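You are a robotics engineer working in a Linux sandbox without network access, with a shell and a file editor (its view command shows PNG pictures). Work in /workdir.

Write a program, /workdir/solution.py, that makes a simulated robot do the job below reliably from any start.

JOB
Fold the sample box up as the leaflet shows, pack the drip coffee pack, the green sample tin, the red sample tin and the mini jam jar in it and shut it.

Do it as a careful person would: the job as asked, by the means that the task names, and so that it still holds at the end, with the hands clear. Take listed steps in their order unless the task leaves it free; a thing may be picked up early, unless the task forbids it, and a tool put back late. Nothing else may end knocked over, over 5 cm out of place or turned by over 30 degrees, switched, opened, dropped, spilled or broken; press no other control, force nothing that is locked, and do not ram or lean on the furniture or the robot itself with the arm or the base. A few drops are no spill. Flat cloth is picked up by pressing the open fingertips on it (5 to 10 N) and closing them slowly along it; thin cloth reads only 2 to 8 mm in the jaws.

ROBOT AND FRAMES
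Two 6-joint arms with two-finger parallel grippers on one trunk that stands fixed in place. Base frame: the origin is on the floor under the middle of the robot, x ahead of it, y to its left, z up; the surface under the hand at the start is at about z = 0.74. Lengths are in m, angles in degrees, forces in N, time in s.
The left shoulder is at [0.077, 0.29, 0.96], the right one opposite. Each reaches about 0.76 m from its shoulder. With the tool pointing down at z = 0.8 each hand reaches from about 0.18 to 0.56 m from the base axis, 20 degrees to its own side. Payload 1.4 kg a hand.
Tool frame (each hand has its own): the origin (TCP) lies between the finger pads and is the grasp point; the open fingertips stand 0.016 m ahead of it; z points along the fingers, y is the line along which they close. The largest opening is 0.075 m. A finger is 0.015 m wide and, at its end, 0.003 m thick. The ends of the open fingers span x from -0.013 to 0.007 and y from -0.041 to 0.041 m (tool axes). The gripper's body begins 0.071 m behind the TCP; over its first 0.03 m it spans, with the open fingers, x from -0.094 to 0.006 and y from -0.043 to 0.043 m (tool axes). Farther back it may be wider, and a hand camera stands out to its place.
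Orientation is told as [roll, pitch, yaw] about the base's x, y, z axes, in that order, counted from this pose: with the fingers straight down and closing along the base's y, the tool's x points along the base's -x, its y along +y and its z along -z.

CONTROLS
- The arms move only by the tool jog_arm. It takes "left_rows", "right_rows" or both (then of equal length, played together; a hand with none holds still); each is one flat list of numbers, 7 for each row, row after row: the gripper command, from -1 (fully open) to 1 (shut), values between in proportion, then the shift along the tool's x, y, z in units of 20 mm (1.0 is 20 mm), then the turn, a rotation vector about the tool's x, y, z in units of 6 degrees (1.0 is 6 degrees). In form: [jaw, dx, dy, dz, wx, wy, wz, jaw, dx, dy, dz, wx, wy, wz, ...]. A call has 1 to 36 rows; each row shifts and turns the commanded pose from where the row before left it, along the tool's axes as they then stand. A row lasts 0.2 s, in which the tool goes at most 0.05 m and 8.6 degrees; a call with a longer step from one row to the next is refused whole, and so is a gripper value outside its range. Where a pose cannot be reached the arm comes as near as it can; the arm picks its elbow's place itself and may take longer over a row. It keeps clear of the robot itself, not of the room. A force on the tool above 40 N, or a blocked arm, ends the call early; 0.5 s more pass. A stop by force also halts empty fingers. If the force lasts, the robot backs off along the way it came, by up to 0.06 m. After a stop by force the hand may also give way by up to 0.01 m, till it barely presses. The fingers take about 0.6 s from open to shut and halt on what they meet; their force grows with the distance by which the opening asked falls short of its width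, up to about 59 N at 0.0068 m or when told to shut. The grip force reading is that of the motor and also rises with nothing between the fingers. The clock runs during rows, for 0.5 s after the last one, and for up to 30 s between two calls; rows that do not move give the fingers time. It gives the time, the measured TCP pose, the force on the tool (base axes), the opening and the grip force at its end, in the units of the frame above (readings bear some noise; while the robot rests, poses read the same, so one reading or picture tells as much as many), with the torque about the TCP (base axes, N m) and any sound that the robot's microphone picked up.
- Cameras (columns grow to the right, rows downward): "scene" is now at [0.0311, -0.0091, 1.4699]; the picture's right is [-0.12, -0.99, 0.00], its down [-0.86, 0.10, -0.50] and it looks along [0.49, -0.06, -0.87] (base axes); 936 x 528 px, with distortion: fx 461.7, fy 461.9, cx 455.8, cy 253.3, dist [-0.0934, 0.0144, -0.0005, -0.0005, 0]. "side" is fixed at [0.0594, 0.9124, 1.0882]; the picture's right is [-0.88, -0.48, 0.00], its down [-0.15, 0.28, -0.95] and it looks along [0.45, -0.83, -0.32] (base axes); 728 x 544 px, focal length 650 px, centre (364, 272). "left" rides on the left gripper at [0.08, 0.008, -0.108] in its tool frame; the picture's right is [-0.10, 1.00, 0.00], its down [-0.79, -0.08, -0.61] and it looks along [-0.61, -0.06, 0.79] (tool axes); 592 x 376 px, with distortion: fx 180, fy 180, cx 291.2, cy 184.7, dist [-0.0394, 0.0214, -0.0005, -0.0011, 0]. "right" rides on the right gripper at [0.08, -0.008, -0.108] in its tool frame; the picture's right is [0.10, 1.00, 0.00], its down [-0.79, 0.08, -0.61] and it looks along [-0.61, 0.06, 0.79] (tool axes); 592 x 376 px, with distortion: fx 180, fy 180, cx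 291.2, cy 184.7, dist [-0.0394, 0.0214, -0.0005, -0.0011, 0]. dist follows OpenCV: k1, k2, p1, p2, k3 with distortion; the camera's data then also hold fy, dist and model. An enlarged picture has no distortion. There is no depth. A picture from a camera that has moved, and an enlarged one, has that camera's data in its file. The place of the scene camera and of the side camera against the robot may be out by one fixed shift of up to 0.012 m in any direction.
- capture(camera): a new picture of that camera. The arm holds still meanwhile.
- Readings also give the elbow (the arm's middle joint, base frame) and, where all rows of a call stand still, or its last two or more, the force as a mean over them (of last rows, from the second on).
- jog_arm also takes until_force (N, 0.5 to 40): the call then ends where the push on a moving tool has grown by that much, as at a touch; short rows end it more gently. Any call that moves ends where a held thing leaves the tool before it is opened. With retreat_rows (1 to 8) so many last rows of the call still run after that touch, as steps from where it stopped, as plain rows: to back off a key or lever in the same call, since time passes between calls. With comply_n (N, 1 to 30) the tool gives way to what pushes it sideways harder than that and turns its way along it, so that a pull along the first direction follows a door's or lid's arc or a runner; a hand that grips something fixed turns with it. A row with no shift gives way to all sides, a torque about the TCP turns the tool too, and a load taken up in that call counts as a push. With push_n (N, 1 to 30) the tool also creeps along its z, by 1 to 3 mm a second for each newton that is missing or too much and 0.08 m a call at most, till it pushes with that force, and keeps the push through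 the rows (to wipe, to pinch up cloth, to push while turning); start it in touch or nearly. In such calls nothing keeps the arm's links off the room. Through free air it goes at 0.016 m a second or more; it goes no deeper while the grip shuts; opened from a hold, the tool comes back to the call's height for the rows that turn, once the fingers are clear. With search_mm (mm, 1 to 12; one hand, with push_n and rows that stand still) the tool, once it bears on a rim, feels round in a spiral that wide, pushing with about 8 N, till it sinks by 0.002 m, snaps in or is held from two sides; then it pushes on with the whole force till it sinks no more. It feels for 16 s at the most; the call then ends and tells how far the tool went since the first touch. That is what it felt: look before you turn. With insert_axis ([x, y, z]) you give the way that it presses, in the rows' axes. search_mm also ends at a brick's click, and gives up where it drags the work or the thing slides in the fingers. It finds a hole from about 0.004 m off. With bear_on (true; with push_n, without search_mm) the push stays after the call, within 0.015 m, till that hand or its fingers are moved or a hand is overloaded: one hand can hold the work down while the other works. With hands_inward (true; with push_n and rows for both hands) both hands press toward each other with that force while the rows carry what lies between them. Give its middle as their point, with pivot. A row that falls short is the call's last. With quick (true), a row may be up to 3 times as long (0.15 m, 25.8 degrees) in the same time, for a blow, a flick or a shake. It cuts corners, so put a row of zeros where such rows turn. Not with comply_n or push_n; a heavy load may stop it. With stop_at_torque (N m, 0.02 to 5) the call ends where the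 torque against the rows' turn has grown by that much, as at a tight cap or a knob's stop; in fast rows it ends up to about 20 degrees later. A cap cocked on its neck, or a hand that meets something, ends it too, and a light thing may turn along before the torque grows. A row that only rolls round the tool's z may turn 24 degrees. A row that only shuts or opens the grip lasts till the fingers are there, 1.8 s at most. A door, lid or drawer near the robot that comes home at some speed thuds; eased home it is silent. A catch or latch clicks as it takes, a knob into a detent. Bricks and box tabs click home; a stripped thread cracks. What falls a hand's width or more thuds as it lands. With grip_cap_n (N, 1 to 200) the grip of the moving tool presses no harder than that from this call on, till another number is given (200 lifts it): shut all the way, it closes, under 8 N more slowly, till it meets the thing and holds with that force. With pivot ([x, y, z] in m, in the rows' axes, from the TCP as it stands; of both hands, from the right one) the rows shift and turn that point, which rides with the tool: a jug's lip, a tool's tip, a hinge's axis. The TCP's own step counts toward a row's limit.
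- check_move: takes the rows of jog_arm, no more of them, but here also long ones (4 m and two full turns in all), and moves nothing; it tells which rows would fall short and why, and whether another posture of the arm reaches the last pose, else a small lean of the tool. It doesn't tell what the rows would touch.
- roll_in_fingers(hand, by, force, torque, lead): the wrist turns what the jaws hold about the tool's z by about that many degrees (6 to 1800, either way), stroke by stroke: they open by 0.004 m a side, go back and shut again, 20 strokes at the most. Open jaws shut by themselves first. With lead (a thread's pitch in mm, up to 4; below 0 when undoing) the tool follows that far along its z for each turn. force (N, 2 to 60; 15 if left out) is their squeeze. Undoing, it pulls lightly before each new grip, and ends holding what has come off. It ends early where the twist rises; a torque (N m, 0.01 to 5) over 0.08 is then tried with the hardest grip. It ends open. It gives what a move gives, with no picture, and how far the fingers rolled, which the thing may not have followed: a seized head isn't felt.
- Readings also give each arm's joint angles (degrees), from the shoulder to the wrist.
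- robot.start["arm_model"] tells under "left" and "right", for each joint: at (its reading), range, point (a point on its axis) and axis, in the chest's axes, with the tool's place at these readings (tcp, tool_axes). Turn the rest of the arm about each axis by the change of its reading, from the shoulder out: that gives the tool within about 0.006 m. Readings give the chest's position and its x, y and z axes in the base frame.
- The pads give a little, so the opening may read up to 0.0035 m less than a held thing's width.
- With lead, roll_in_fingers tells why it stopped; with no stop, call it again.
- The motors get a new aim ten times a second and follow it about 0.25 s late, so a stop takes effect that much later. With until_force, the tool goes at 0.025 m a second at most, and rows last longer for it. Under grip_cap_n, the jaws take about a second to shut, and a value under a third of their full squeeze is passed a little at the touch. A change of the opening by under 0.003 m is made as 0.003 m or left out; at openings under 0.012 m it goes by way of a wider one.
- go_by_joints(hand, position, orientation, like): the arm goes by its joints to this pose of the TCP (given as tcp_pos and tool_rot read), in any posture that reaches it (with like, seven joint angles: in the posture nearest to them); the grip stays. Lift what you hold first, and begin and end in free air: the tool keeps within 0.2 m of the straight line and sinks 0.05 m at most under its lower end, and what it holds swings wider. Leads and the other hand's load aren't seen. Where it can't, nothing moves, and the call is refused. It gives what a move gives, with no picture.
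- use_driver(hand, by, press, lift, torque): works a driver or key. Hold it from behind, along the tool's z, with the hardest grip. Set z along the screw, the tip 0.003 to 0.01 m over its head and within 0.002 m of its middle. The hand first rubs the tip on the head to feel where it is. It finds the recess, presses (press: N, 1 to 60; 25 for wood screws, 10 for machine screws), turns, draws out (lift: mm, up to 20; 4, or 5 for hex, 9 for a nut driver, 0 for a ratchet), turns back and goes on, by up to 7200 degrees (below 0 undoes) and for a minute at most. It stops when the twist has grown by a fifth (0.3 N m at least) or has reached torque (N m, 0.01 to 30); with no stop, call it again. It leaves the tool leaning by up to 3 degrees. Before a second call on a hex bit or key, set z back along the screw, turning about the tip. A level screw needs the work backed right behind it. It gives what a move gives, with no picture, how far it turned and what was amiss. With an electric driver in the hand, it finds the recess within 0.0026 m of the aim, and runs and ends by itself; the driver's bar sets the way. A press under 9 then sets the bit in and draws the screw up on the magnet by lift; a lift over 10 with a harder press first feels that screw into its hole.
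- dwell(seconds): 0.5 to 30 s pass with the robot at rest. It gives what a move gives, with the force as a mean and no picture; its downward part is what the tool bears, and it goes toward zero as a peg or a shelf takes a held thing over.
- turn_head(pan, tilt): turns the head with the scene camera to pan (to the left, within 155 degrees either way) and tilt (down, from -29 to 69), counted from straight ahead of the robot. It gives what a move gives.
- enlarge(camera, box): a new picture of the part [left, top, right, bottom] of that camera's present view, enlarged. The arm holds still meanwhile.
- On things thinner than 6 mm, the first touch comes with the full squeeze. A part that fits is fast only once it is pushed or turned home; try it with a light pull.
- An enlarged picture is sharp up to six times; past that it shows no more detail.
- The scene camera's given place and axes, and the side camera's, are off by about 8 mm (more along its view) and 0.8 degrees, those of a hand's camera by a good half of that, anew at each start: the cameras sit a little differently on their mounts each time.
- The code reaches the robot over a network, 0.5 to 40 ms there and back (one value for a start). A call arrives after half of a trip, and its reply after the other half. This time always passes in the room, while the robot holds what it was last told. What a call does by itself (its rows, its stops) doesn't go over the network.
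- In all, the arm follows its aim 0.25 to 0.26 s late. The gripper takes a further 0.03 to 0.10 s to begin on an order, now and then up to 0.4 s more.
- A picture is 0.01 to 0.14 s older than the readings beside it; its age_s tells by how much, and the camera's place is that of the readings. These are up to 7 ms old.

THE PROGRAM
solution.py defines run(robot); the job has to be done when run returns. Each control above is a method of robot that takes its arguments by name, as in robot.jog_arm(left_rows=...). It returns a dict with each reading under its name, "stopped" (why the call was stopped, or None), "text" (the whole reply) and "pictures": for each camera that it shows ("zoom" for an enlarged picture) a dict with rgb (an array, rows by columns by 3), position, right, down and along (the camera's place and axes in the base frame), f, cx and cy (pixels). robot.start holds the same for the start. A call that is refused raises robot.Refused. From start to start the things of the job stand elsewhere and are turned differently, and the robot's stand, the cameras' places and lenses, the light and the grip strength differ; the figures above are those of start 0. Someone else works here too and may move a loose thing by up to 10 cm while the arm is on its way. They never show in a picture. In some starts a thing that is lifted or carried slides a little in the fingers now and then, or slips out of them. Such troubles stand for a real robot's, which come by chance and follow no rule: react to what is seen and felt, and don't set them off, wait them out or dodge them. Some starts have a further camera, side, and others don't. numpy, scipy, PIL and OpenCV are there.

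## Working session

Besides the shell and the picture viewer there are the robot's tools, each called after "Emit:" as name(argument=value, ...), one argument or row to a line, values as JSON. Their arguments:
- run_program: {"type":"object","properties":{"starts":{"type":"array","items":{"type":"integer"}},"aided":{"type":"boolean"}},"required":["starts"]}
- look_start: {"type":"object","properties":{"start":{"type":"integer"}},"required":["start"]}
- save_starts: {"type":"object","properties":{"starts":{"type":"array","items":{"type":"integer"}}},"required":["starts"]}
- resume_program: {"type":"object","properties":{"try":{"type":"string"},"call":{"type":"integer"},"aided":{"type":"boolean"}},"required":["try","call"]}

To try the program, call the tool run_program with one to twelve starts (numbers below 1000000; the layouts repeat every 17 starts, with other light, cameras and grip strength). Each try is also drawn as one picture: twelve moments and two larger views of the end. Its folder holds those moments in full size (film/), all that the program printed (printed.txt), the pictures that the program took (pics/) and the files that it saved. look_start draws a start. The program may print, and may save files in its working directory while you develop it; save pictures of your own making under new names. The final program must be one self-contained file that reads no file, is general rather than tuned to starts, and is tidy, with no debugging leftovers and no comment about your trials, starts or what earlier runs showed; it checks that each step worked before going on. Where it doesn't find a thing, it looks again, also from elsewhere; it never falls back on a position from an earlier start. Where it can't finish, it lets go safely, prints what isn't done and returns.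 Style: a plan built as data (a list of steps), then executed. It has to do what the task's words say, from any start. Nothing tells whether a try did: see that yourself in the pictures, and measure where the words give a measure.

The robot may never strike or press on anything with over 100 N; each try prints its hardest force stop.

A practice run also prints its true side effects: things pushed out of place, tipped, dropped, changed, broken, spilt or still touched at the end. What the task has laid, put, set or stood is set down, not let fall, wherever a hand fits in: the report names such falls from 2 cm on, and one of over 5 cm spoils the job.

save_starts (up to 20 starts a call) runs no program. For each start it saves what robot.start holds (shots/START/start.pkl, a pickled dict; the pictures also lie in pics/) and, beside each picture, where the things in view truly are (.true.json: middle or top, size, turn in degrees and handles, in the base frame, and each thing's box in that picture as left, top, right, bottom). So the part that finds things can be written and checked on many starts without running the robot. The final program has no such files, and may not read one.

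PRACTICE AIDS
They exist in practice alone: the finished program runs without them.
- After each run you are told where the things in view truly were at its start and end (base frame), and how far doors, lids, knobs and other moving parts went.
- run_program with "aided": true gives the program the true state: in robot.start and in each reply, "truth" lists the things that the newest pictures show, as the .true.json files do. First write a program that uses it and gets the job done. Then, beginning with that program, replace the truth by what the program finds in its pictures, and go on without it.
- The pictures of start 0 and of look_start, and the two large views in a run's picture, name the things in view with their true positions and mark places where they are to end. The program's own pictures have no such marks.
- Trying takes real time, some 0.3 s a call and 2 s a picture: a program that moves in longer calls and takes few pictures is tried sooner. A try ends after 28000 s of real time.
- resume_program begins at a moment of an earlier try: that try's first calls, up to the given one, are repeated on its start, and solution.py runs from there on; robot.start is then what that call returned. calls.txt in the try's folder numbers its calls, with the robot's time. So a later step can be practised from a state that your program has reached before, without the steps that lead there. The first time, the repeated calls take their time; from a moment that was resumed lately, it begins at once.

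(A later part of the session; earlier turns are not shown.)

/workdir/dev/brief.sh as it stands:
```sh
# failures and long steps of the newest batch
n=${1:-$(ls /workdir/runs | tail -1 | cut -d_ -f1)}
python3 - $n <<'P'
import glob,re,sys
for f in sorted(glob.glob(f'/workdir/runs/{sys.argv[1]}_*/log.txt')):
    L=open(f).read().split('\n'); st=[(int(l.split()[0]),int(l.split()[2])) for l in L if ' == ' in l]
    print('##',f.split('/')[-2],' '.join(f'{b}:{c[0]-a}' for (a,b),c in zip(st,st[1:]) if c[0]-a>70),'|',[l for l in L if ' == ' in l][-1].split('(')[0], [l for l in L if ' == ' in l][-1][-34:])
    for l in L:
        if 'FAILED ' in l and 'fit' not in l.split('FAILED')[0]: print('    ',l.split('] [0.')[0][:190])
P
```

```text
truly, at the end (base frame, m): sample box middle [0.392, 0.056, 0.741], turned -14.0 degrees; drip coffee pack middle [0.368, 0.093, 0.757], turned 165.0 degrees; sample box inside top [0.393, 0.058, 0.743], turned -14.0 degrees; sample tin middle [0.352, 0.041, 0.758], turned 140.0 degrees; sample tin middle [0.419, 0.023, 0.758], turned 107.0 degrees; mini jam jar middle [0.439, 0.081, 0.76], turned 74.0 degrees; sample box left back ear middle [0.353, 0.144, 0.767], turned to 90.5 degrees (shut 90.0, open 0.0); sample box back wall middle [0.412, 0.134, 0.767], turned to 87.6 degrees (shut 90.0, open 0.0); sample box left lid wing middle [0.314, 0.08, 0.771], turned to 90.1 degrees (shut 90.0, open 0.0); sample box left side middle [0.308, 0.077, 0.767], turned to 89.5 degrees (shut 90.0, open 0.0)
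truly, parts that move: sample box left front ear turns from 90 (shut) to 0 (open) degrees: -0 at the start, -3.2 to 132 on the way, 89.6 at the end; sample box wall top turns from 90 (shut) to 0 (open) degrees: -0 at the start, -0.1 to 98.4 on the way, 81.4 at the end; sample box inner wall turns from 90 (shut) to 0 (open) degrees: 0 at the start, -1 to 110.3 on the way, 97.7 at the end; sample box front wall turns from 90 (shut) to 0 (open) degrees: -0 at the start, -0 to 92 on the way, 89.5 at the end; sample box left side turns from 90 (shut) to 0 (open) degrees: 0 at the start, 0 to 136.1 on the way, 89.5 at the end; sample box right front ear turns from 90 (shut) to 0 (open) degrees: -0 at the start, -0.9 to 120.9 on the way, 89.6 at the end; sample box left back ear turns from 90 (shut) to 0 (open) degrees: 0 at the start, -3.2 to 158.8 on the way, 90.5 at the end; sample box back wall turns from 90 (shut) to 0 (open) degrees: -0 at the start, -0.2 to 90.6 on the way, 87.6 at the end

start 90: the program ran to its end; ended at 1018 s after 748 calls; force stops 1, the hardest at 40 N; side effects: none; picture: runs/168_start90/film.png
truly, at the start (base frame, m): sample box middle [0.428, 0.017, 0.741], turned -19.0 degrees; drip coffee pack middle [0.536, -0.227, 0.754], turned -85.0 degrees; sample box inside top [0.428, 0.018, 0.743], turned -19.0 degrees; sample tin middle [0.306, -0.239, 0.754], turned 66.0 degrees; sample tin middle [0.651, -0.175, 0.754], turned -82.0 degrees; mini jam jar middle [0.404, -0.294, 0.757], turned -66.0 degrees; sample box left side middle [0.323, 0.053, 0.741], turned to 0.0 degrees (shut 90.0, open 0.0); sample box left front ear middle [0.288, -0.046, 0.741], turned to -0.0 degrees (shut 90.0, open 0.0); sample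 box left back ear middle [0.357, 0.151, 0.741], turned to 0.0 degrees (shut 90.0, open 0.0); sample box front wall middle [0.393, -0.082, 0.741], turned to -0.0 degrees (shut 90.0, open 0.0); sample box wall top middle [0.384, -0.109, 0.741], turned to -0.0 degrees (shut 90.0, open 0.0); sample box back wall middle [0.462, 0.115, 0.741], turned to -0.0 degrees (shut 90.0, open 0.0); sample box inner wall middle [0.375, -0.135, 0.741], turned to -0.0 degrees (shut 90.0, open 0.0); sample box left lid wing middle [0.401, 0.245, 0.741], turned to 0.0 degrees (shut 90.0, open 0.0); sample box right side middle [0.533, -0.02, 0.741], turned to 0.0 degrees (shut 90.0, open 0.0); sample box lid middle [0.495, 0.208, 0.741], turned to 0.0 degrees (shut 90.0, open 0.0)
truly, at the end (base frame, m): sample box middle [0.4, 0.061, 0.741], turned -14.0 degrees; drip coffee pack middle [0.376, 0.098, 0.757], turned 167.0 degrees; sample box inside top [0.4, 0.062, 0.743], turned -14.0 degrees; sample tin middle [0.357, 0.046, 0.758], turned 82.0 degrees; sample tin middle [0.425, 0.027, 0.758], turned -66.0 degrees; mini jam jar middle [0.448, 0.09, 0.76], turned -20.0 degrees; sample box left back ear middle [0.36, 0.147, 0.767], turned to 92.7 degrees (shut 90.0, open 0.0); sample box back wall middle [0.418, 0.139, 0.767], turned to 87.8 degrees (shut 90.0, open 0.0); sample box left lid wing middle [0.32, 0.083, 0.773], turned to 89.1 degrees (shut 90.0, open 0.0); sample box left side middle [0.315, 0.081, 0.767], turned to 89.6 degrees (shut 90.0, open 0.0)
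truly, parts that move: sample box left side turns from 90 (shut) to 0 (open) degrees: 0 at the start, 0 to 135.8 on the way, 89.6 at the end; sample box left front ear turns from 90 (shut) to 0 (open) degrees: -0 at the start, -2.7 to 130.3 on the way, 89.6 at the end; sample box left back ear turns from 90 (shut) to 0 (open) degrees: 0 at the start, -2.7 to 162.5 on the way, 92.7 at the end; sample box front wall turns from 90 (shut) to 0 (open) degrees: -0 at the start, -0 to 91.1 on the way, 89.5 at the end; sample box wall top turns from 90 (shut) to 0 (open) degrees: -0 at the start, -0.1 to 98 on the way, 79.5 at the end; sample box back wall turns from 90 (shut) to 0 (open) degrees: -0 at the start, -1.4 to 90.7 on the way, 87.8 at the end; sample box inner wall turns from 90 (shut) to 0 (open) degrees: -0 at the start, -0.5 to 110.2 on the way, 99.5 at the end; sample box left lid wing turns from 90 (shut) to 0 (open) degrees: 0 at the start, 0 to 150.6 on the way, 89.1 at the end

start 92: the program ran to its end; ended at 1453 s after 995 calls; force stops 0; side effects: none; picture: runs/168_start92/film.png
truly, at the start (base frame, m): sample box middle [0.464, 0.292, 0.741], turned -2.0 degrees; drip coffee pack middle [0.442, -0.17, 0.754], turned 165.0 degrees; sample box inside top [0.465, 0.294, 0.743], turned -2.0 degrees; sample tin middle [0.531, -0.031, 0.754], turned 179.0 degrees; sample tin middle [0.407, -0.069, 0.754], turned 104.0 degrees; mini jam jar middle [0.531, 0.048, 0.757], turned -122.0 degrees; sample box left front ear middle [0.349, 0.192, 0.741], turned to -0.0 degrees (shut 90.0, open 0.0); sample box left side middle [0.353, 0.297, 0.741], turned to 0.0 degrees (shut 90.0, open 0.0); sample box front wall middle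 [0.46, 0.188, 0.741], turned to -0.0 degrees (shut 90.0, open 0.0); sample box left back ear middle [0.357, 0.4, 0.741], turned to 0.0 degrees (shut 90.0, open 0.0); sample box wall top middle [0.459, 0.159, 0.741], turned to -0.0 degrees (shut 90.0, open 0.0); sample box inner wall middle [0.458, 0.132, 0.741], turned to 0.0 degrees (shut 90.0, open 0.0); sample box back wall middle [0.469, 0.396, 0.741], turned to -0.0 degrees (shut 90.0, open 0.0); sample box right front ear middle [0.571, 0.182, 0.741], turned to -0.0 degrees (shut 90.0, open 0.0); sample box left lid wing middle [0.372, 0.503, 0.741], turned to 0.0 degrees (shut 90.0, open 0.0); sample box right side middle [0.576, 0.287, 0.741], turned to 0.0 degrees (shut 90.0, open 0.0)
truly, at the end (base frame, m): sample box middle [0.393, 0.059, 0.741], turned -17.0 degrees; drip coffee pack middle [0.368, 0.098, 0.757], turned 162.0 degrees; sample box inside top [0.393, 0.061, 0.743], turned -17.0 degrees; sample tin middle [0.351, 0.044, 0.758], turned 162.0 degrees; sample tin middle [0.416, 0.022, 0.758], turned 118.0 degrees; mini jam jar middle [0.437, 0.076, 0.76], turned -79.0 degrees; sample box left back ear middle [0.358, 0.147, 0.767], turned to 93.3 degrees (shut 90.0, open 0.0); sample box back wall middle [0.416, 0.136, 0.767], turned to 88.0 degrees (shut 90.0, open 0.0); sample box left lid wing middle [0.315, 0.087, 0.77], turned to 89.4 degrees (shut 90.0, open 0.0); sample box left side middle [0.31, 0.085, 0.767], turned to 89.6 degrees (shut 90.0, open 0.0)
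truly, parts that move: sample box left front ear turns from 90 (shut) to 0 (open) degrees: -0 at the start, -1.8 to 131 on the way, 89.6 at the end; sample box left side turns from 90 (shut) to 0 (open) degrees: 0 at the start, 0 to 135.2 on the way, 89.6 at the end; sample box front wall turns from 90 (shut) to 0 (open) degrees: -0 at the start, -0.1 to 92.5 on the way, 89.5 at the end; sample box left back ear turns from 90 (shut) to 0 (open) degrees: 0 at the start, -1.8 to 161.2 on the way, 93.3 at the end; sample box wall top turns from 90 (shut) to 0 (open) degrees: -0 at the start, -0.1 to 98.2 on the way, 80.3 at the end; sample box inner wall turns from 90 (shut) to 0 (open) degrees: 0 at the start, -1.2 to 110.5 on the way, 98.8 at the end; sample box back wall turns from 90 (shut) to 0 (open) degrees: -0 at the start, -1.7 to 90.7 on the way, 88 at the end; sample box right front ear turns from 90 (shut) to 0 (open) degrees: -0 at the start, -1.4 to 128.4 on the way, 89.6 at the end

start 93: the program ran to its end; ended at 338 s after 256 calls; force stops 1, the hardest at 40 N; side effects: sb jam is still touched; sb jam was dropped, not set down; mini jam jar was let fall 7 cm into its place; picture: runs/168_start93/film.png
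truly, at the start (base frame, m): sample box middle [0.483, 0.067, 0.741], turned 38.0 degrees; drip coffee pack middle [0.274, -0.02, 0.754], turned 20.0 degrees; sample box inside top [0.482, 0.069, 0.743], turned 38.0 degrees; sample tin middle [0.453, -0.224, 0.754], turned -139.0 degrees; sample tin middle [0.378, -0.144, 0.754], turned -90.0 degrees; mini jam jar middle [0.606, -0.135, 0.757], turned -70.0 degrees; sample box left lid wing middle [0.276, 0.168, 0.741], turned to 0.0 degrees (shut 90.0, open 0.0); sample box left back ear middle [0.331, 0.08, 0.741], turned to 0.0 degrees (shut 90.0, open 0.0); sample box lid middle [0.358, 0.228, 0.741], turned to 0.0 degrees (shut 90.0, open 0.0); sample box back wall middle [0.419, 0.15, 0.741], turned to -0.0 degrees (shut 90.0, open 0.0); sample box left side middle [0.395, -0.001, 0.741], turned to 0.0 degrees (shut 90.0, open 0.0); sample box lid flap middle [0.299, 0.302, 0.741], turned to 0.0 degrees (shut 90.0, open 0.0); sample box right lid wing middle [0.435, 0.292, 0.741], turned to 0.0 degrees (shut 90.0, open 0.0); sample box right back ear middle [0.507, 0.218, 0.741], turned to 0.0 degrees (shut 90.0, open 0.0); sample box left front ear middle [0.46, -0.084, 0.741], turned to -0.0 degrees (shut 90.0, open 0.0); sample box right side middle [0.571, 0.136, 0.741], turned to 0.0 degrees (shut 90.0, open 0.0)
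truly, at the end (base frame, m): sample box middle [0.421, 0.137, 0.742], turned -3.0 degrees; drip coffee pack middle [0.518, -0.357, 0.754], turned 0.0 degrees; sample box inside top [0.421, 0.138, 0.743], turned -3.0 degrees; sample tin middle [0.428, -0.317, 0.755], turned -144.0 degrees; sample tin middle [0.361, -0.27, 0.755], turned -90.0 degrees; mini jam jar middle [0.376, -0.015, 0.76], turned -1.0 degrees; sample box inner wall middle [0.413, -0.024, 0.741], turned to 0.2 degrees (shut 90.0, open 0.0); sample box wall top middle [0.414, 0.004, 0.741], turned to -0.1 degrees (shut 90.0, open 0.0); sample box front wall middle [0.416, 0.033, 0.742], turned to -0.0 degrees (shut 90.0, open 0.0); sample box right front ear middle [0.508, 0.027, 0.766], turned to -0.0 degrees (shut 90.0, open 0.0); sample box left front ear middle [0.324, 0.036, 0.766], turned to -0.0 degrees (shut 90.0, open 0.0); sample box right side middle [0.513, 0.132, 0.766], turned to 77.4 degrees (shut 90.0, open 0.0); sample box left side middle [0.329, 0.141, 0.766], turned to 78.1 degrees (shut 90.0, open 0.0); sample box left lid wing middle [0.33, 0.348, 0.742], turned to 0.2 degrees (shut 90.0, open 0.0); sample box back wall middle [0.426, 0.241, 0.742], turned to 0.0 degrees (shut 90.0, open 0.0); sample box right back ear middle [0.518, 0.236, 0.766], turned to -0.0 degrees (shut 90.0, open 0.0)
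truly, parts that move: sample box left lid wing turns from 90 (shut) to 0 (open) degrees: 0 at the start, 0 to 0.2 on the way, 0.2 at the end; sample box left back ear turns from 90 (shut) to 0 (open) degrees: 0 at the start, 0 to 0.2 on the way, -0 at the end; sample box lid turns from 90 (shut) to 0 (open) degrees: 0 at the start, 0 to 0.2 on the way, 0 at the end; sample box back wall turns from 90 (shut) to 0 (open) degrees: -0 at the start, -0.2 to 0.1 on the way, 0 at the end; sample box left side turns from 90 (shut) to 0 (open) degrees: 0 at the start, 0 to 134.1 on the way, 78.1 at the end; sample box lid flap turns from 90 (shut) to 0 (open) degrees: 0 at the start, 0 to 0 on the way, 0 at the end; sample box right lid wing turns from 90 (shut) to 0 (open) degrees: 0 at the start, 0 to 0.1 on the way, 0.1 at the end; sample box right back ear turns from 90 (shut) to 0 (open) degrees: 0 at the start, 0 to 0.3 on the way, -0 at the end

start 95: the program ran to its end; ended at 1139 s after 823 calls; force stops 0; side effects: none; picture: runs/168_start95/film.png
truly, at the start (base frame, m): sample box middle [0.375, 0.133, 0.741], turned -17.0 degrees; drip coffee pack middle [0.326, -0.266, 0.754], turned -36.0 degrees; sample box inside top [0.375, 0.135, 0.743], turned -17.0 degrees; sample tin middle [0.546, -0.169, 0.754], turned 74.0 degrees; sample tin middle [0.47, -0.285, 0.754], turned 63.0 degrees; mini jam jar middle [0.33, -0.143, 0.757], turned 97.0 degrees; sample box left front ear middle [0.238, 0.065, 0.741], turned to -0.0 degrees (shut 90.0, open 0.0); sample box front wall middle [0.345, 0.033, 0.741], turned to -0.0 degrees (shut 90.0, open 0.0); sample box wall top middle [0.337, 0.006, 0.741], turned to -0.0 degrees (shut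 90.0, open 0.0); sample box inner wall middle [0.329, -0.02, 0.741], turned to 0.0 degrees (shut 90.0, open 0.0); sample box left side middle [0.268, 0.165, 0.741], turned to 0.0 degrees (shut 90.0, open 0.0); sample box right front ear middle [0.451, 0.001, 0.741], turned to -0.0 degrees (shut 90.0, open 0.0); sample box left back ear middle [0.298, 0.265, 0.741], turned to 0.0 degrees (shut 90.0, open 0.0); sample box right side middle [0.482, 0.101, 0.741], turned to 0.0 degrees (shut 90.0, open 0.0); sample box back wall middle [0.404, 0.233, 0.741], turned to -0.0 degrees (shut 90.0, open 0.0); sample box right back ear middle [0.511, 0.201, 0.741], turned to 0.0 degrees (shut 90.0, open 0.0)
truly, at the end (base frame, m): sample box middle [0.387, 0.059, 0.741], turned -14.0 degrees; drip coffee pack middle [0.362, 0.098, 0.757], turned -15.0 degrees; sample box inside top [0.388, 0.061, 0.743], turned -14.0 degrees; sample tin middle [0.344, 0.044, 0.758], turned 76.0 degrees; sample tin middle [0.411, 0.023, 0.758], turned 108.0 degrees; mini jam jar middle [0.436, 0.09, 0.76], turned 127.0 degrees; sample box left back ear middle [0.349, 0.146, 0.767], turned to 92.5 degrees (shut 90.0, open 0.0); sample box back wall middle [0.407, 0.136, 0.767], turned to 89.0 degrees (shut 90.0, open 0.0); sample box left lid wing middle [0.308, 0.083, 0.769], turned to 87.9 degrees (shut 90.0, open 0.0); sample box left side middle [0.304, 0.08, 0.767], turned to 89.7 degrees (shut 90.0, open 0.0)
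truly, parts that move: sample box left front ear turns from 90 (shut) to 0 (open) degrees: -0 at the start, -1.3 to 130.1 on the way, 89.6 at the end; sample box front wall turns from 90 (shut) to 0 (open) degrees: -0 at the start, -0 to 92.1 on the way, 89.5 at the end; sample box wall top turns from 90 (shut) to 0 (open) degrees: -0 at the start, -0.1 to 97.4 on the way, 80.3 at the end; sample box inner wall turns from 90 (shut) to 0 (open) degrees: 0 at the start, -1.3 to 110.6 on the way, 99 at the end; sample box left side turns from 90 (shut) to 0 (open) degrees: 0 at the start, 0 to 134.9 on the way, 89.7 at the end; sample box right front ear turns from 90 (shut) to 0 (open) degrees: -0 at the start, -0 to 132.7 on the way, 89.6 at the end; sample box left back ear turns from 90 (shut) to 0 (open) degrees: 0 at the start, -1.3 to 158.3 on the way, 92.5 at the end; sample box right side turns from 90 (shut) to 0 (open) degrees: 0 at the start, 0 to 127 on the way, 89.4 at the end

start 100: the program ran to its end; ended at 1205 s after 860 calls; force stops 3, the hardest at 40 N; side effects: none; picture: runs/168_start100/film.png
truly, at the start (base frame, m): sample box middle [0.383, 0.217, 0.741], turned 26.0 degrees; drip coffee pack middle [0.446, -0.053, 0.754], turned 31.0 degrees; sample box inside top [0.383, 0.219, 0.743], turned 26.0 degrees; sample tin middle [0.546, 0.001, 0.754], turned 141.0 degrees; sample tin middle [0.648, -0.125, 0.754], turned 108.0 degrees; mini jam jar middle [0.359, -0.162, 0.757], turned -145.0 degrees; sample box left side middle [0.283, 0.168, 0.741], turned to 0.0 degrees (shut 90.0, open 0.0); sample box back wall middle [0.338, 0.311, 0.741], turned to -0.0 degrees (shut 90.0, open 0.0); sample box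 left back ear middle [0.238, 0.262, 0.741], turned to 0.0 degrees (shut 90.0, open 0.0); sample box front wall middle [0.429, 0.123, 0.741], turned to -0.0 degrees (shut 90.0, open 0.0); sample box left front ear middle [0.329, 0.074, 0.741], turned to -0.0 degrees (shut 90.0, open 0.0); sample box wall top middle [0.441, 0.098, 0.741], turned to -0.0 degrees (shut 90.0, open 0.0); sample box right side middle [0.484, 0.266, 0.741], turned to -0.0 degrees (shut 90.0, open 0.0); sample box inner wall middle [0.453, 0.073, 0.741], turned to -0.0 degrees (shut 90.0, open 0.0); sample box right back ear middle [0.439, 0.359, 0.741], turned to 0.0 degrees (shut 90.0, open 0.0); sample box right front ear middle [0.53, 0.171, 0.741], turned to -0.0 degrees (shut 90.0, open 0.0)
truly, at the end (base frame, m): sample box middle [0.397, 0.063, 0.741], turned -5.0 degrees; drip coffee pack middle [0.365, 0.095, 0.757], turned -6.0 degrees; sample box inside top [0.397, 0.065, 0.743], turned -5.0 degrees; sample tin middle [0.359, 0.041, 0.758], turned 122.0 degrees; sample tin middle [0.426, 0.034, 0.758], turned 148.0 degrees; mini jam jar middle [0.439, 0.093, 0.76], turned -89.0 degrees; sample box left back ear middle [0.346, 0.143, 0.767], turned to 92.4 degrees (shut 90.0, open 0.0); sample box back wall middle [0.404, 0.143, 0.767], turned to 87.9 degrees (shut 90.0, open 0.0); sample box right back ear middle [0.462, 0.132, 0.767], turned to 92.5 degrees (shut 90.0, open 0.0); sample box left lid wing middle [0.316, 0.075, 0.77], turned to 89.3 degrees (shut 90.0, open 0.0); sample box left side middle [0.311, 0.071, 0.767], turned to 89.6 degrees (shut 90.0, open 0.0); sample box lid middle [0.398, 0.07, 0.789], turned to 93.6 degrees (shut 90.0, open 0.0)
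truly, parts that move: sample box left side turns from 90 (shut) to 0 (open) degrees: 0 at the start, 0 to 137.5 on the way, 89.6 at the end; sample box back wall turns from 90 (shut) to 0 (open) degrees: -0 at the start, -0.9 to 90.6 on the way, 87.9 at the end; sample box left back ear turns from 90 (shut) to 0 (open) degrees: 0 at the start, -6 to 160.4 on the way, 92.4 at the end; sample box front wall turns from 90 (shut) to 0 (open) degrees: -0 at the start, -0.1 to 93.6 on the way, 89.5 at the end; sample box left front ear turns from 90 (shut) to 0 (open) degrees: -0 at the start, -6 to 130.8 on the way, 89.6 at the end; sample box wall top turns from 90 (shut) to 0 (open) degrees: -0 at the start, -0.2 to 98.3 on the way, 81 at the end; sample box right side turns from 90 (shut) to 0 (open) degrees: -0 at the start, -0 to 134.2 on the way, 89.4 at the end; sample box inner wall turns from 90 (shut) to 0 (open) degrees: -0 at the start, -1.7 to 108.7 on the way, 98 at the end

start 101: the program ran to its end; ended at 1078 s after 778 calls; force stops 2, the hardest at 40 N; side effects: none; picture: runs/168_start101/film.png
truly, at the start (base frame, m): sample box middle [0.33, 0.201, 0.741], turned -4.0 degrees; drip coffee pack middle [0.34, -0.142, 0.754], turned -177.0 degrees; sample box inside top [0.33, 0.202, 0.743], turned -4.0 degrees; sample tin middle [0.522, -0.167, 0.754], turned -86.0 degrees; sample tin middle [0.384, -0.055, 0.754], turned 156.0 degrees; mini jam jar middle [0.549, 0.052, 0.757], turned 116.0 degrees; sample box front wall middle [0.323, 0.097, 0.741], turned to -0.0 degrees (shut 90.0, open 0.0); sample box wall top middle [0.321, 0.068, 0.741], turned to -0.0 degrees (shut 90.0, open 0.0); sample box inner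 wall middle [0.319, 0.04, 0.741], turned to -0.0 degrees (shut 90.0, open 0.0); sample box left front ear middle [0.211, 0.103, 0.741], turned to -0.0 degrees (shut 90.0, open 0.0); sample box left side middle [0.218, 0.208, 0.741], turned to 0.0 degrees (shut 90.0, open 0.0); sample box right front ear middle [0.434, 0.088, 0.741], turned to -0.0 degrees (shut 90.0, open 0.0); sample box right side middle [0.441, 0.193, 0.741], turned to 0.0 degrees (shut 90.0, open 0.0); sample box back wall middle [0.337, 0.305, 0.741], turned to -0.0 degrees (shut 90.0, open 0.0); sample box left back ear middle [0.225, 0.311, 0.741], turned to 0.0 degrees (shut 90.0, open 0.0); sample box right back ear middle [0.448, 0.297, 0.741], turned to 0.0 degrees (shut 90.0, open 0.0)
truly, at the end (base frame, m): sample box middle [0.375, 0.064, 0.741], turned -16.0 degrees; drip coffee pack middle [0.351, 0.103, 0.757], turned 163.0 degrees; sample box inside top [0.375, 0.066, 0.743], turned -16.0 degrees; sample tin middle [0.334, 0.049, 0.758], turned -71.0 degrees; sample tin middle [0.398, 0.03, 0.758], turned -159.0 degrees; mini jam jar middle [0.419, 0.085, 0.76], turned 161.0 degrees; sample box left back ear middle [0.338, 0.152, 0.767], turned to 91.5 degrees (shut 90.0, open 0.0); sample box back wall middle [0.396, 0.141, 0.767], turned to 87.8 degrees (shut 90.0, open 0.0); sample box left lid wing middle [0.296, 0.091, 0.771], turned to 87.9 degrees (shut 90.0, open 0.0); sample box left side middle [0.291, 0.088, 0.767], turned to 89.6 degrees (shut 90.0, open 0.0)
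truly, parts that move: sample box front wall turns from 90 (shut) to 0 (open) degrees: -0 at the start, -0 to 92.3 on the way, 89.6 at the end; sample box wall top turns from 90 (shut) to 0 (open) degrees: -0 at the start, -0.1 to 98 on the way, 81.6 at the end; sample box inner wall turns from 90 (shut) to 0 (open) degrees: -0 at the start, -0.6 to 110.4 on the way, 98.7 at the end; sample box left front ear turns from 90 (shut) to 0 (open) degrees: -0 at the start, -2.4 to 132 on the way, 89.6 at the end; sample box left side turns from 90 (shut) to 0 (open) degrees: 0 at the start, 0 to 135.6 on the way, 89.6 at the end; sample box right front ear turns from 90 (shut) to 0 (open) degrees: -0 at the start, -0 to 126.9 on the way, 89.6 at the end; sample box right side turns from 90 (shut) to 0 (open) degrees: 0 at the start, 0 to 134 on the way, 89.6 at the end; sample box back wall turns from 90 (shut) to 0 (open) degrees: -0 at the start, -1.9 to 90.7 on the way, 87.8 at the end

start 108: the program ran to its end; ended at 1081 s after 805 calls; force stops 0; side effects: none; picture: runs/168_start108/film.png
truly, at the start (base frame, m): sample box middle [0.422, 0.237, 0.741], turned 14.0 degrees; drip coffee pack middle [0.328, -0.214, 0.754], turned -99.0 degrees; sample box inside top [0.422, 0.238, 0.743], turned 14.0 degrees; sample tin middle [0.421, -0.146, 0.754], turned 11.0 degrees; sample tin middle [0.265, -0.031, 0.754], turned 13.0 degrees; mini jam jar middle [0.555, 0.018, 0.757], turned 12.0 degrees; sample box left front ear middle [0.339, 0.108, 0.741], turned to -0.0 degrees (shut 90.0, open 0.0); sample box left side middle [0.314, 0.21, 0.741], turned to 0.0 degrees (shut 90.0, open 0.0); sample box front wall middle [0.447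, 0.135, 0.741], turned to -0.0 degrees (shut 90.0, open 0.0); sample box wall top middle [0.453, 0.108, 0.741], turned to -0.0 degrees (shut 90.0, open 0.0); sample box inner wall middle [0.46, 0.081, 0.741], turned to -0.0 degrees (shut 90.0, open 0.0); sample box left back ear middle [0.29, 0.311, 0.741], turned to 0.0 degrees (shut 90.0, open 0.0); sample box back wall middle [0.398, 0.338, 0.741], turned to -0.0 degrees (shut 90.0, open 0.0); sample box right front ear middle [0.555, 0.161, 0.741], turned to -0.0 degrees (shut 90.0, open 0.0); sample box right side middle [0.531, 0.263, 0.741], turned to 0.0 degrees (shut 90.0, open 0.0); sample box left lid wing middle [0.275, 0.414, 0.741], turned to 0.0 degrees (shut 90.0, open 0.0)
truly, at the end (base frame, m): sample box middle [0.391, 0.064, 0.741], turned -15.0 degrees; drip coffee pack middle [0.37, 0.104, 0.757], turned 164.0 degrees; sample box inside top [0.391, 0.066, 0.743], turned -15.0 degrees; sample tin middle [0.351, 0.049, 0.758], turned 54.0 degrees; sample tin middle [0.418, 0.031, 0.758], turned 43.0 degrees; mini jam jar middle [0.441, 0.093, 0.76], turned 53.0 degrees; sample box left back ear middle [0.354, 0.152, 0.767], turned to 91.5 degrees (shut 90.0, open 0.0); sample box back wall middle [0.412, 0.142, 0.767], turned to 87.7 degrees (shut 90.0, open 0.0); sample box left lid wing middle [0.313, 0.09, 0.772], turned to 89.6 degrees (shut 90.0, open 0.0); sample box left side middle [0.307, 0.087, 0.767], turned to 89.6 degrees (shut 90.0, open 0.0)
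truly, parts that move: sample box left front ear turns from 90 (shut) to 0 (open) degrees: -0 at the start, -2.7 to 130.4 on the way, 89.6 at the end; sample box left side turns from 90 (shut) to 0 (open) degrees: 0 at the start, 0 to 135.8 on the way, 89.6 at the end; sample box front wall turns from 90 (shut) to 0 (open) degrees: -0 at the start, -0 to 91.9 on the way, 89.5 at the end; sample box wall top turns from 90 (shut) to 0 (open) degrees: -0 at the start, -0.1 to 96.1 on the way, 79.7 at the end; sample box inner wall turns from 90 (shut) to 0 (open) degrees: -0 at the start, -0.4 to 110.9 on the way, 99.4 at the end; sample box left back ear turns from 90 (shut) to 0 (open) degrees: 0 at the start, -2.7 to 160.6 on the way, 91.5 at the end; sample box back wall turns from 90 (shut) to 0 (open) degrees: -0 at the start, -0.4 to 90.6 on the way, 87.7 at the end; sample box right front ear turns from 90 (shut) to 0 (open) degrees: -0 at the start, -0 to 130.6 on the way, 89.6 at the end

start 138: the program ran to its end; ended at 1085 s after 817 calls; force stops 2, the hardest at 40 N; side effects: none; picture: runs/168_start138/film.png
truly, at the start (base frame, m): sample box middle [0.479, 0.123, 0.741], turned -27.0 degrees; drip coffee pack middle [0.489, -0.297, 0.754], turned 61.0 degrees; sample box inside top [0.48, 0.124, 0.743], turned -27.0 degrees; sample tin middle [0.624, -0.115, 0.754], turned -159.0 degrees; sample tin middle [0.361, -0.121, 0.754], turned 11.0 degrees; mini jam jar middle [0.397, -0.198, 0.757], turned 133.0 degrees; sample box left front ear middle [0.332, 0.081, 0.741], turned to -0.0 degrees (shut 90.0, open 0.0); sample box inner wall middle [0.405, -0.02, 0.741], turned to -0.0 degrees (shut 90.0, open 0.0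); sample box wall top middle [0.418, 0.005, 0.741], turned to -0.0 degrees (shut 90.0, open 0.0); sample box front wall middle [0.431, 0.03, 0.741], turned to -0.0 degrees (shut 90.0, open 0.0); sample box left side middle [0.38, 0.174, 0.741], turned to 0.0 degrees (shut 90.0, open 0.0); sample box right front ear middle [0.53, -0.022, 0.741], turned to -0.0 degrees (shut 90.0, open 0.0); sample box left back ear middle [0.428, 0.266, 0.741], turned to 0.0 degrees (shut 90.0, open 0.0); sample box back wall middle [0.527, 0.215, 0.741], turned to -0.0 degrees (shut 90.0, open 0.0); sample box right side middle [0.579, 0.071, 0.741], turned to 0.0 degrees (shut 90.0, open 0.0)
truly, at the end (base frame, m): sample box middle [0.373, 0.054, 0.741], turned -7.0 degrees; drip coffee pack middle [0.344, 0.09, 0.757], turned -7.0 degrees; sample box inside top [0.374, 0.056, 0.743], turned -7.0 degrees; sample tin middle [0.333, 0.033, 0.758], turned -152.0 degrees; sample tin middle [0.405, 0.025, 0.758], turned 60.0 degrees; mini jam jar middle [0.417, 0.087, 0.76], turned 172.0 degrees; sample box left back ear middle [0.324, 0.135, 0.767], turned to 92.5 degrees (shut 90.0, open 0.0); sample box back wall middle [0.383, 0.134, 0.767], turned to 87.9 degrees (shut 90.0, open 0.0); sample box right back ear middle [0.44, 0.121, 0.767], turned to 92.4 degrees (shut 90.0, open 0.0); sample box left lid wing middle [0.293, 0.068, 0.771], turned to 92.1 degrees (shut 90.0, open 0.0); sample box left side middle [0.287, 0.065, 0.767], turned to 89.6 degrees (shut 90.0, open 0.0); sample box lid middle [0.374, 0.061, 0.79], turned to 93.4 degrees (shut 90.0, open 0.0)
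truly, parts that move: sample box left front ear turns from 90 (shut) to 0 (open) degrees: -0 at the start, -0 to 130.5 on the way, 89.6 at the end; sample box inner wall turns from 90 (shut) to 0 (open) degrees: -0 at the start, -1.9 to 110.1 on the way, 97.6 at the end; sample box wall top turns from 90 (shut) to 0 (open) degrees: -0 at the start, -0.1 to 97.9 on the way, 81.5 at the end; sample box front wall turns from 90 (shut) to 0 (open) degrees: -0 at the start, -0.1 to 93.2 on the way, 89.5 at the end; sample box left side turns from 90 (shut) to 0 (open) degrees: 0 at the start, 0 to 132.6 on the way, 89.6 at the end; sample box right front ear turns from 90 (shut) to 0 (open) degrees: -0 at the start, -0 to 127.7 on the way, 89.6 at the end; sample box left back ear turns from 90 (shut) to 0 (open) degrees: 0 at the start, 0 to 161.5 on the way, 92.5 at the end; sample box back wall turns from 90 (shut) to 0 (open) degrees: -0 at the start, -0.3 to 90.6 on the way, 87.9 at the end
```

```bash
cd /workdir; ls runs | tail -15; wc -l src/*.py; cat runs/168_start93/log.txt | head -150
```

```text
165_start121
166_start78
167_start83
168_start100
168_start101
168_start108
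168_start138
168_start85
168_start86
168_start88
168_start89
168_start90
168_start92
168_start93
168_start95
  243 src/a_model.py
  249 src/b_sight.py
  132 src/b_things.py
  364 src/c_hand.py
  137 src/d_job.py
  292 src/e_move.py
  174 src/f_fold.py
  201 src/g_front.py
  225 src/h_lid.py
   50 src/z_plan.py
 2067 total
0 == 0 find the flat box (call 0, real 0) [0.483 0.067 y38 t0 ]
4 == 1 calibrate the left arm (call 4, real 4) [0.483 0.067 y38 t0 ]
26 cal left 7 [-0.1 -0.   0.   3.2 -1.7 -0.8] [5.  5.7 1.1] [-4.3 -1.7  3.9] [-0.1 -0.2  0. ] [2.  0.9 1.  1.8 0.8 1.6 0.8]
29   fit [0.3 0.8] 0 err [-11.5   2.3] 0.0  (0.1s)
29 == 2 calibrate the right arm (call 27, real 52) [0.483 0.067 y38 t0 ]
50 cal right 7 [ 0.2 -0.1 -0.  -6.3  0.6 -1.1] [-37.5  -1.2   3.6] [-1.7  1.6  5.3] [ 0.1  0.4 -0. ] [0.8 0.8 1.7 0.6 1.6 0.2 1.9]
54   fit [0.3 0.7] 0 err [-11.5   2.1] -0.0  (0.1s)
54 == 3 find the samples (call 51, real 92) [0.483 0.067 y38 t0 ]
54 == 4 clear the work place (call 52, real 93) [0.483 0.067 y38 t0 ]
162 == 5 lay the blank out (call 124, real 181) [0.483 0.067 y38 t0 ]
165   fit [ 0.8 -0.5] 0 err [-11.   1.] 0.1  (0.1s)
174   fit [ 15.9 -12.3] 0 err [-11.3   2.5] -0.5  (0.1s)
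174 == 6 fold the right wall up (call 135, real 200) [0.411 0.159 y39 t0 ]
176   fit [ 0.8 -2. ] -0 err [-10.5   0.5] -0.5 R=1/0 (0.3s)
189   fit [3.6 0.6] 0 err [-8.9  0.2] -0.4 R=6/8 (0.3s)
201   fit [-0.2  2.3] 0 err [-11.1   0.5] -0.3 R=28/27 (0.2s)
213   fit [-5.4 -4.4] -1 err [-10.5   0.1] -0.2 R=35/37 (0.3s)
234   fit [0.4 0.8] 0 err [-10.    1.9] -0.2 R=76/78 (0.3s)
234 == 7 set the box straight (call 177, real 275) [0.409 0.157 y38 t0 R=78]
235   fit [ 1.9 -0.5] -0 err [-8.2  1.4] -0.2  (0.1s)
247   fit [ 3.2 -0. ] 1 err [-9.8 -0.3] 0.1  (0.1s)
247 == 8 fold the left wall up (call 187, real 295) [0.414 0.128 y-4 t0 R=78]
250   fit [-1.2 -1.6] 0 err [-11.   -1.8] 0.1 L=-1/0 (0.3s)
262   fit [-2.4  1.3] -0 err [-9.4 -0.6] -0.0 L=17/17 (0.3s)
271    !! stopped in row 8 (left hand): force 40 N stroke
276   fit [8.8 2.9] 1 err [-9.5  0.3] 0.0 L=21/22 (0.3s)
288   fit [-1.1 -2.1] -0 err [-9.7 -1.8] -0.1 L=33/35 (0.3s)
309   fit [-2.4  0.6] 0 err [-12.1  -1.2] -0.0 L=78/78 (0.3s)
309 == 9 fold the back ears in (call 231, real 377) [0.418 0.130 y-3 t0 L=78 R=77]
311   fit [-1.7  4. ] 0 err [-13.8   2.7] -0.0  (0.1s)
313 FAILED Trouble('the hand does not get down to hold the box') [('fold_back_ears', 1571), ('hold_down', 1521)] [0.421 0.137 y-3 t0 L=78 R=77]
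322 == 9 fold the back ears in (call 241, real 391) [0.421 0.137 y-3 t0 L=78 R=77]
324   fit [4.2 4.6] 0 err [-12.6   0.3] 0.2  (0.1s)
326 FAILED Trouble('the hand does not get down to hold the box') [('fold_back_ears', 1571), ('hold_down', 1521)] [0.421 0.137 y-3 t0 L=78 R=77]
334 == 9 fold the back ears in (call 251, real 403) [0.421 0.137 y-3 t0 L=78 R=77]
336   fit [0.1 0.4] -0 err [-12.4   0.7] 0.2  (0.1s)
338 FAILED Trouble('the hand does not get down to hold the box') [('fold_back_ears', 1571), ('hold_down', 1521)] [0.421 0.137 y-3 t0 L=78 R=77]
```

```bash
cd /workdir; sh dev/brief.sh 168 | cut -c1-260 | head -120
```

```text
## 168_start100 4:102 6:134 8:87 9:79 12:178 17:107 23:109 | 1205 == 24 end  =98 B=88 Lid=94 Fl=86 LW=89 RW=91]
## 168_start101 4:91 12:153 17:112 23:108 | 1078 == 24 end  =99 B=88 Lid=93 Fl=85 LW=88 RW=91]
## 168_start108 4:93 12:155 17:83 18:103 23:109 | 1081 == 24 end  =99 B=88 Lid=92 Fl=87 LW=90 RW=91]
## 168_start138 4:77 6:106 12:145 16:82 17:83 23:108 | 1085 == 24 end  =98 B=88 Lid=93 Fl=86 LW=92 RW=89]
## 168_start85 4:115 10:71 12:180 17:89 18:95 23:105 | 1171 == 24 end  =98 B=88 Lid=94 Fl=86 LW=88 RW=88]
## 168_start86 4:90 12:135 17:91 18:92 23:108 | 1024 == 24 end  =98 B=88 Lid=93 Fl=86 LW=88 RW=91]
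## 168_start88 8:84 12:148 17:99 18:283 23:106 | 1276 == 24 end  100 B=88 Lid=94 Fl=85 LW=88 RW=90]
## 168_start89 4:94 12:157 17:98 18:106 23:108 | 1139 == 24 end  =98 B=88 Lid=94 Fl=86 LW=90 RW=89]
## 168_start90 6:83 12:117 17:86 23:128 | 1018 == 24 end  100 B=88 Lid=92 Fl=88 LW=89 RW=88]
## 168_start92 4:99 6:84 8:106 11:81 12:119 17:184 18:284 23:109 | 1453 == 24 end  =99 B=88 Lid=93 Fl=86 LW=89 RW=88]
## 168_start93 4:108 | 334 == 9 fold the back ears in  03) [0.421 0.137 y-3 t0 L=78 R=77]
     313 FAILED Trouble('the hand does not get down to hold the box') [('fold_back_ears', 1571), ('hold_down', 1521)
     326 FAILED Trouble('the hand does not get down to hold the box') [('fold_back_ears', 1571), ('hold_down', 1521)
     338 FAILED Trouble('the hand does not get down to hold the box') [('fold_back_ears', 1571), ('hold_down', 1521)
## 168_start95 12:166 17:104 18:141 23:106 | 1139 == 24 end  =99 B=89 Lid=94 Fl=86 LW=88 RW=90]
```

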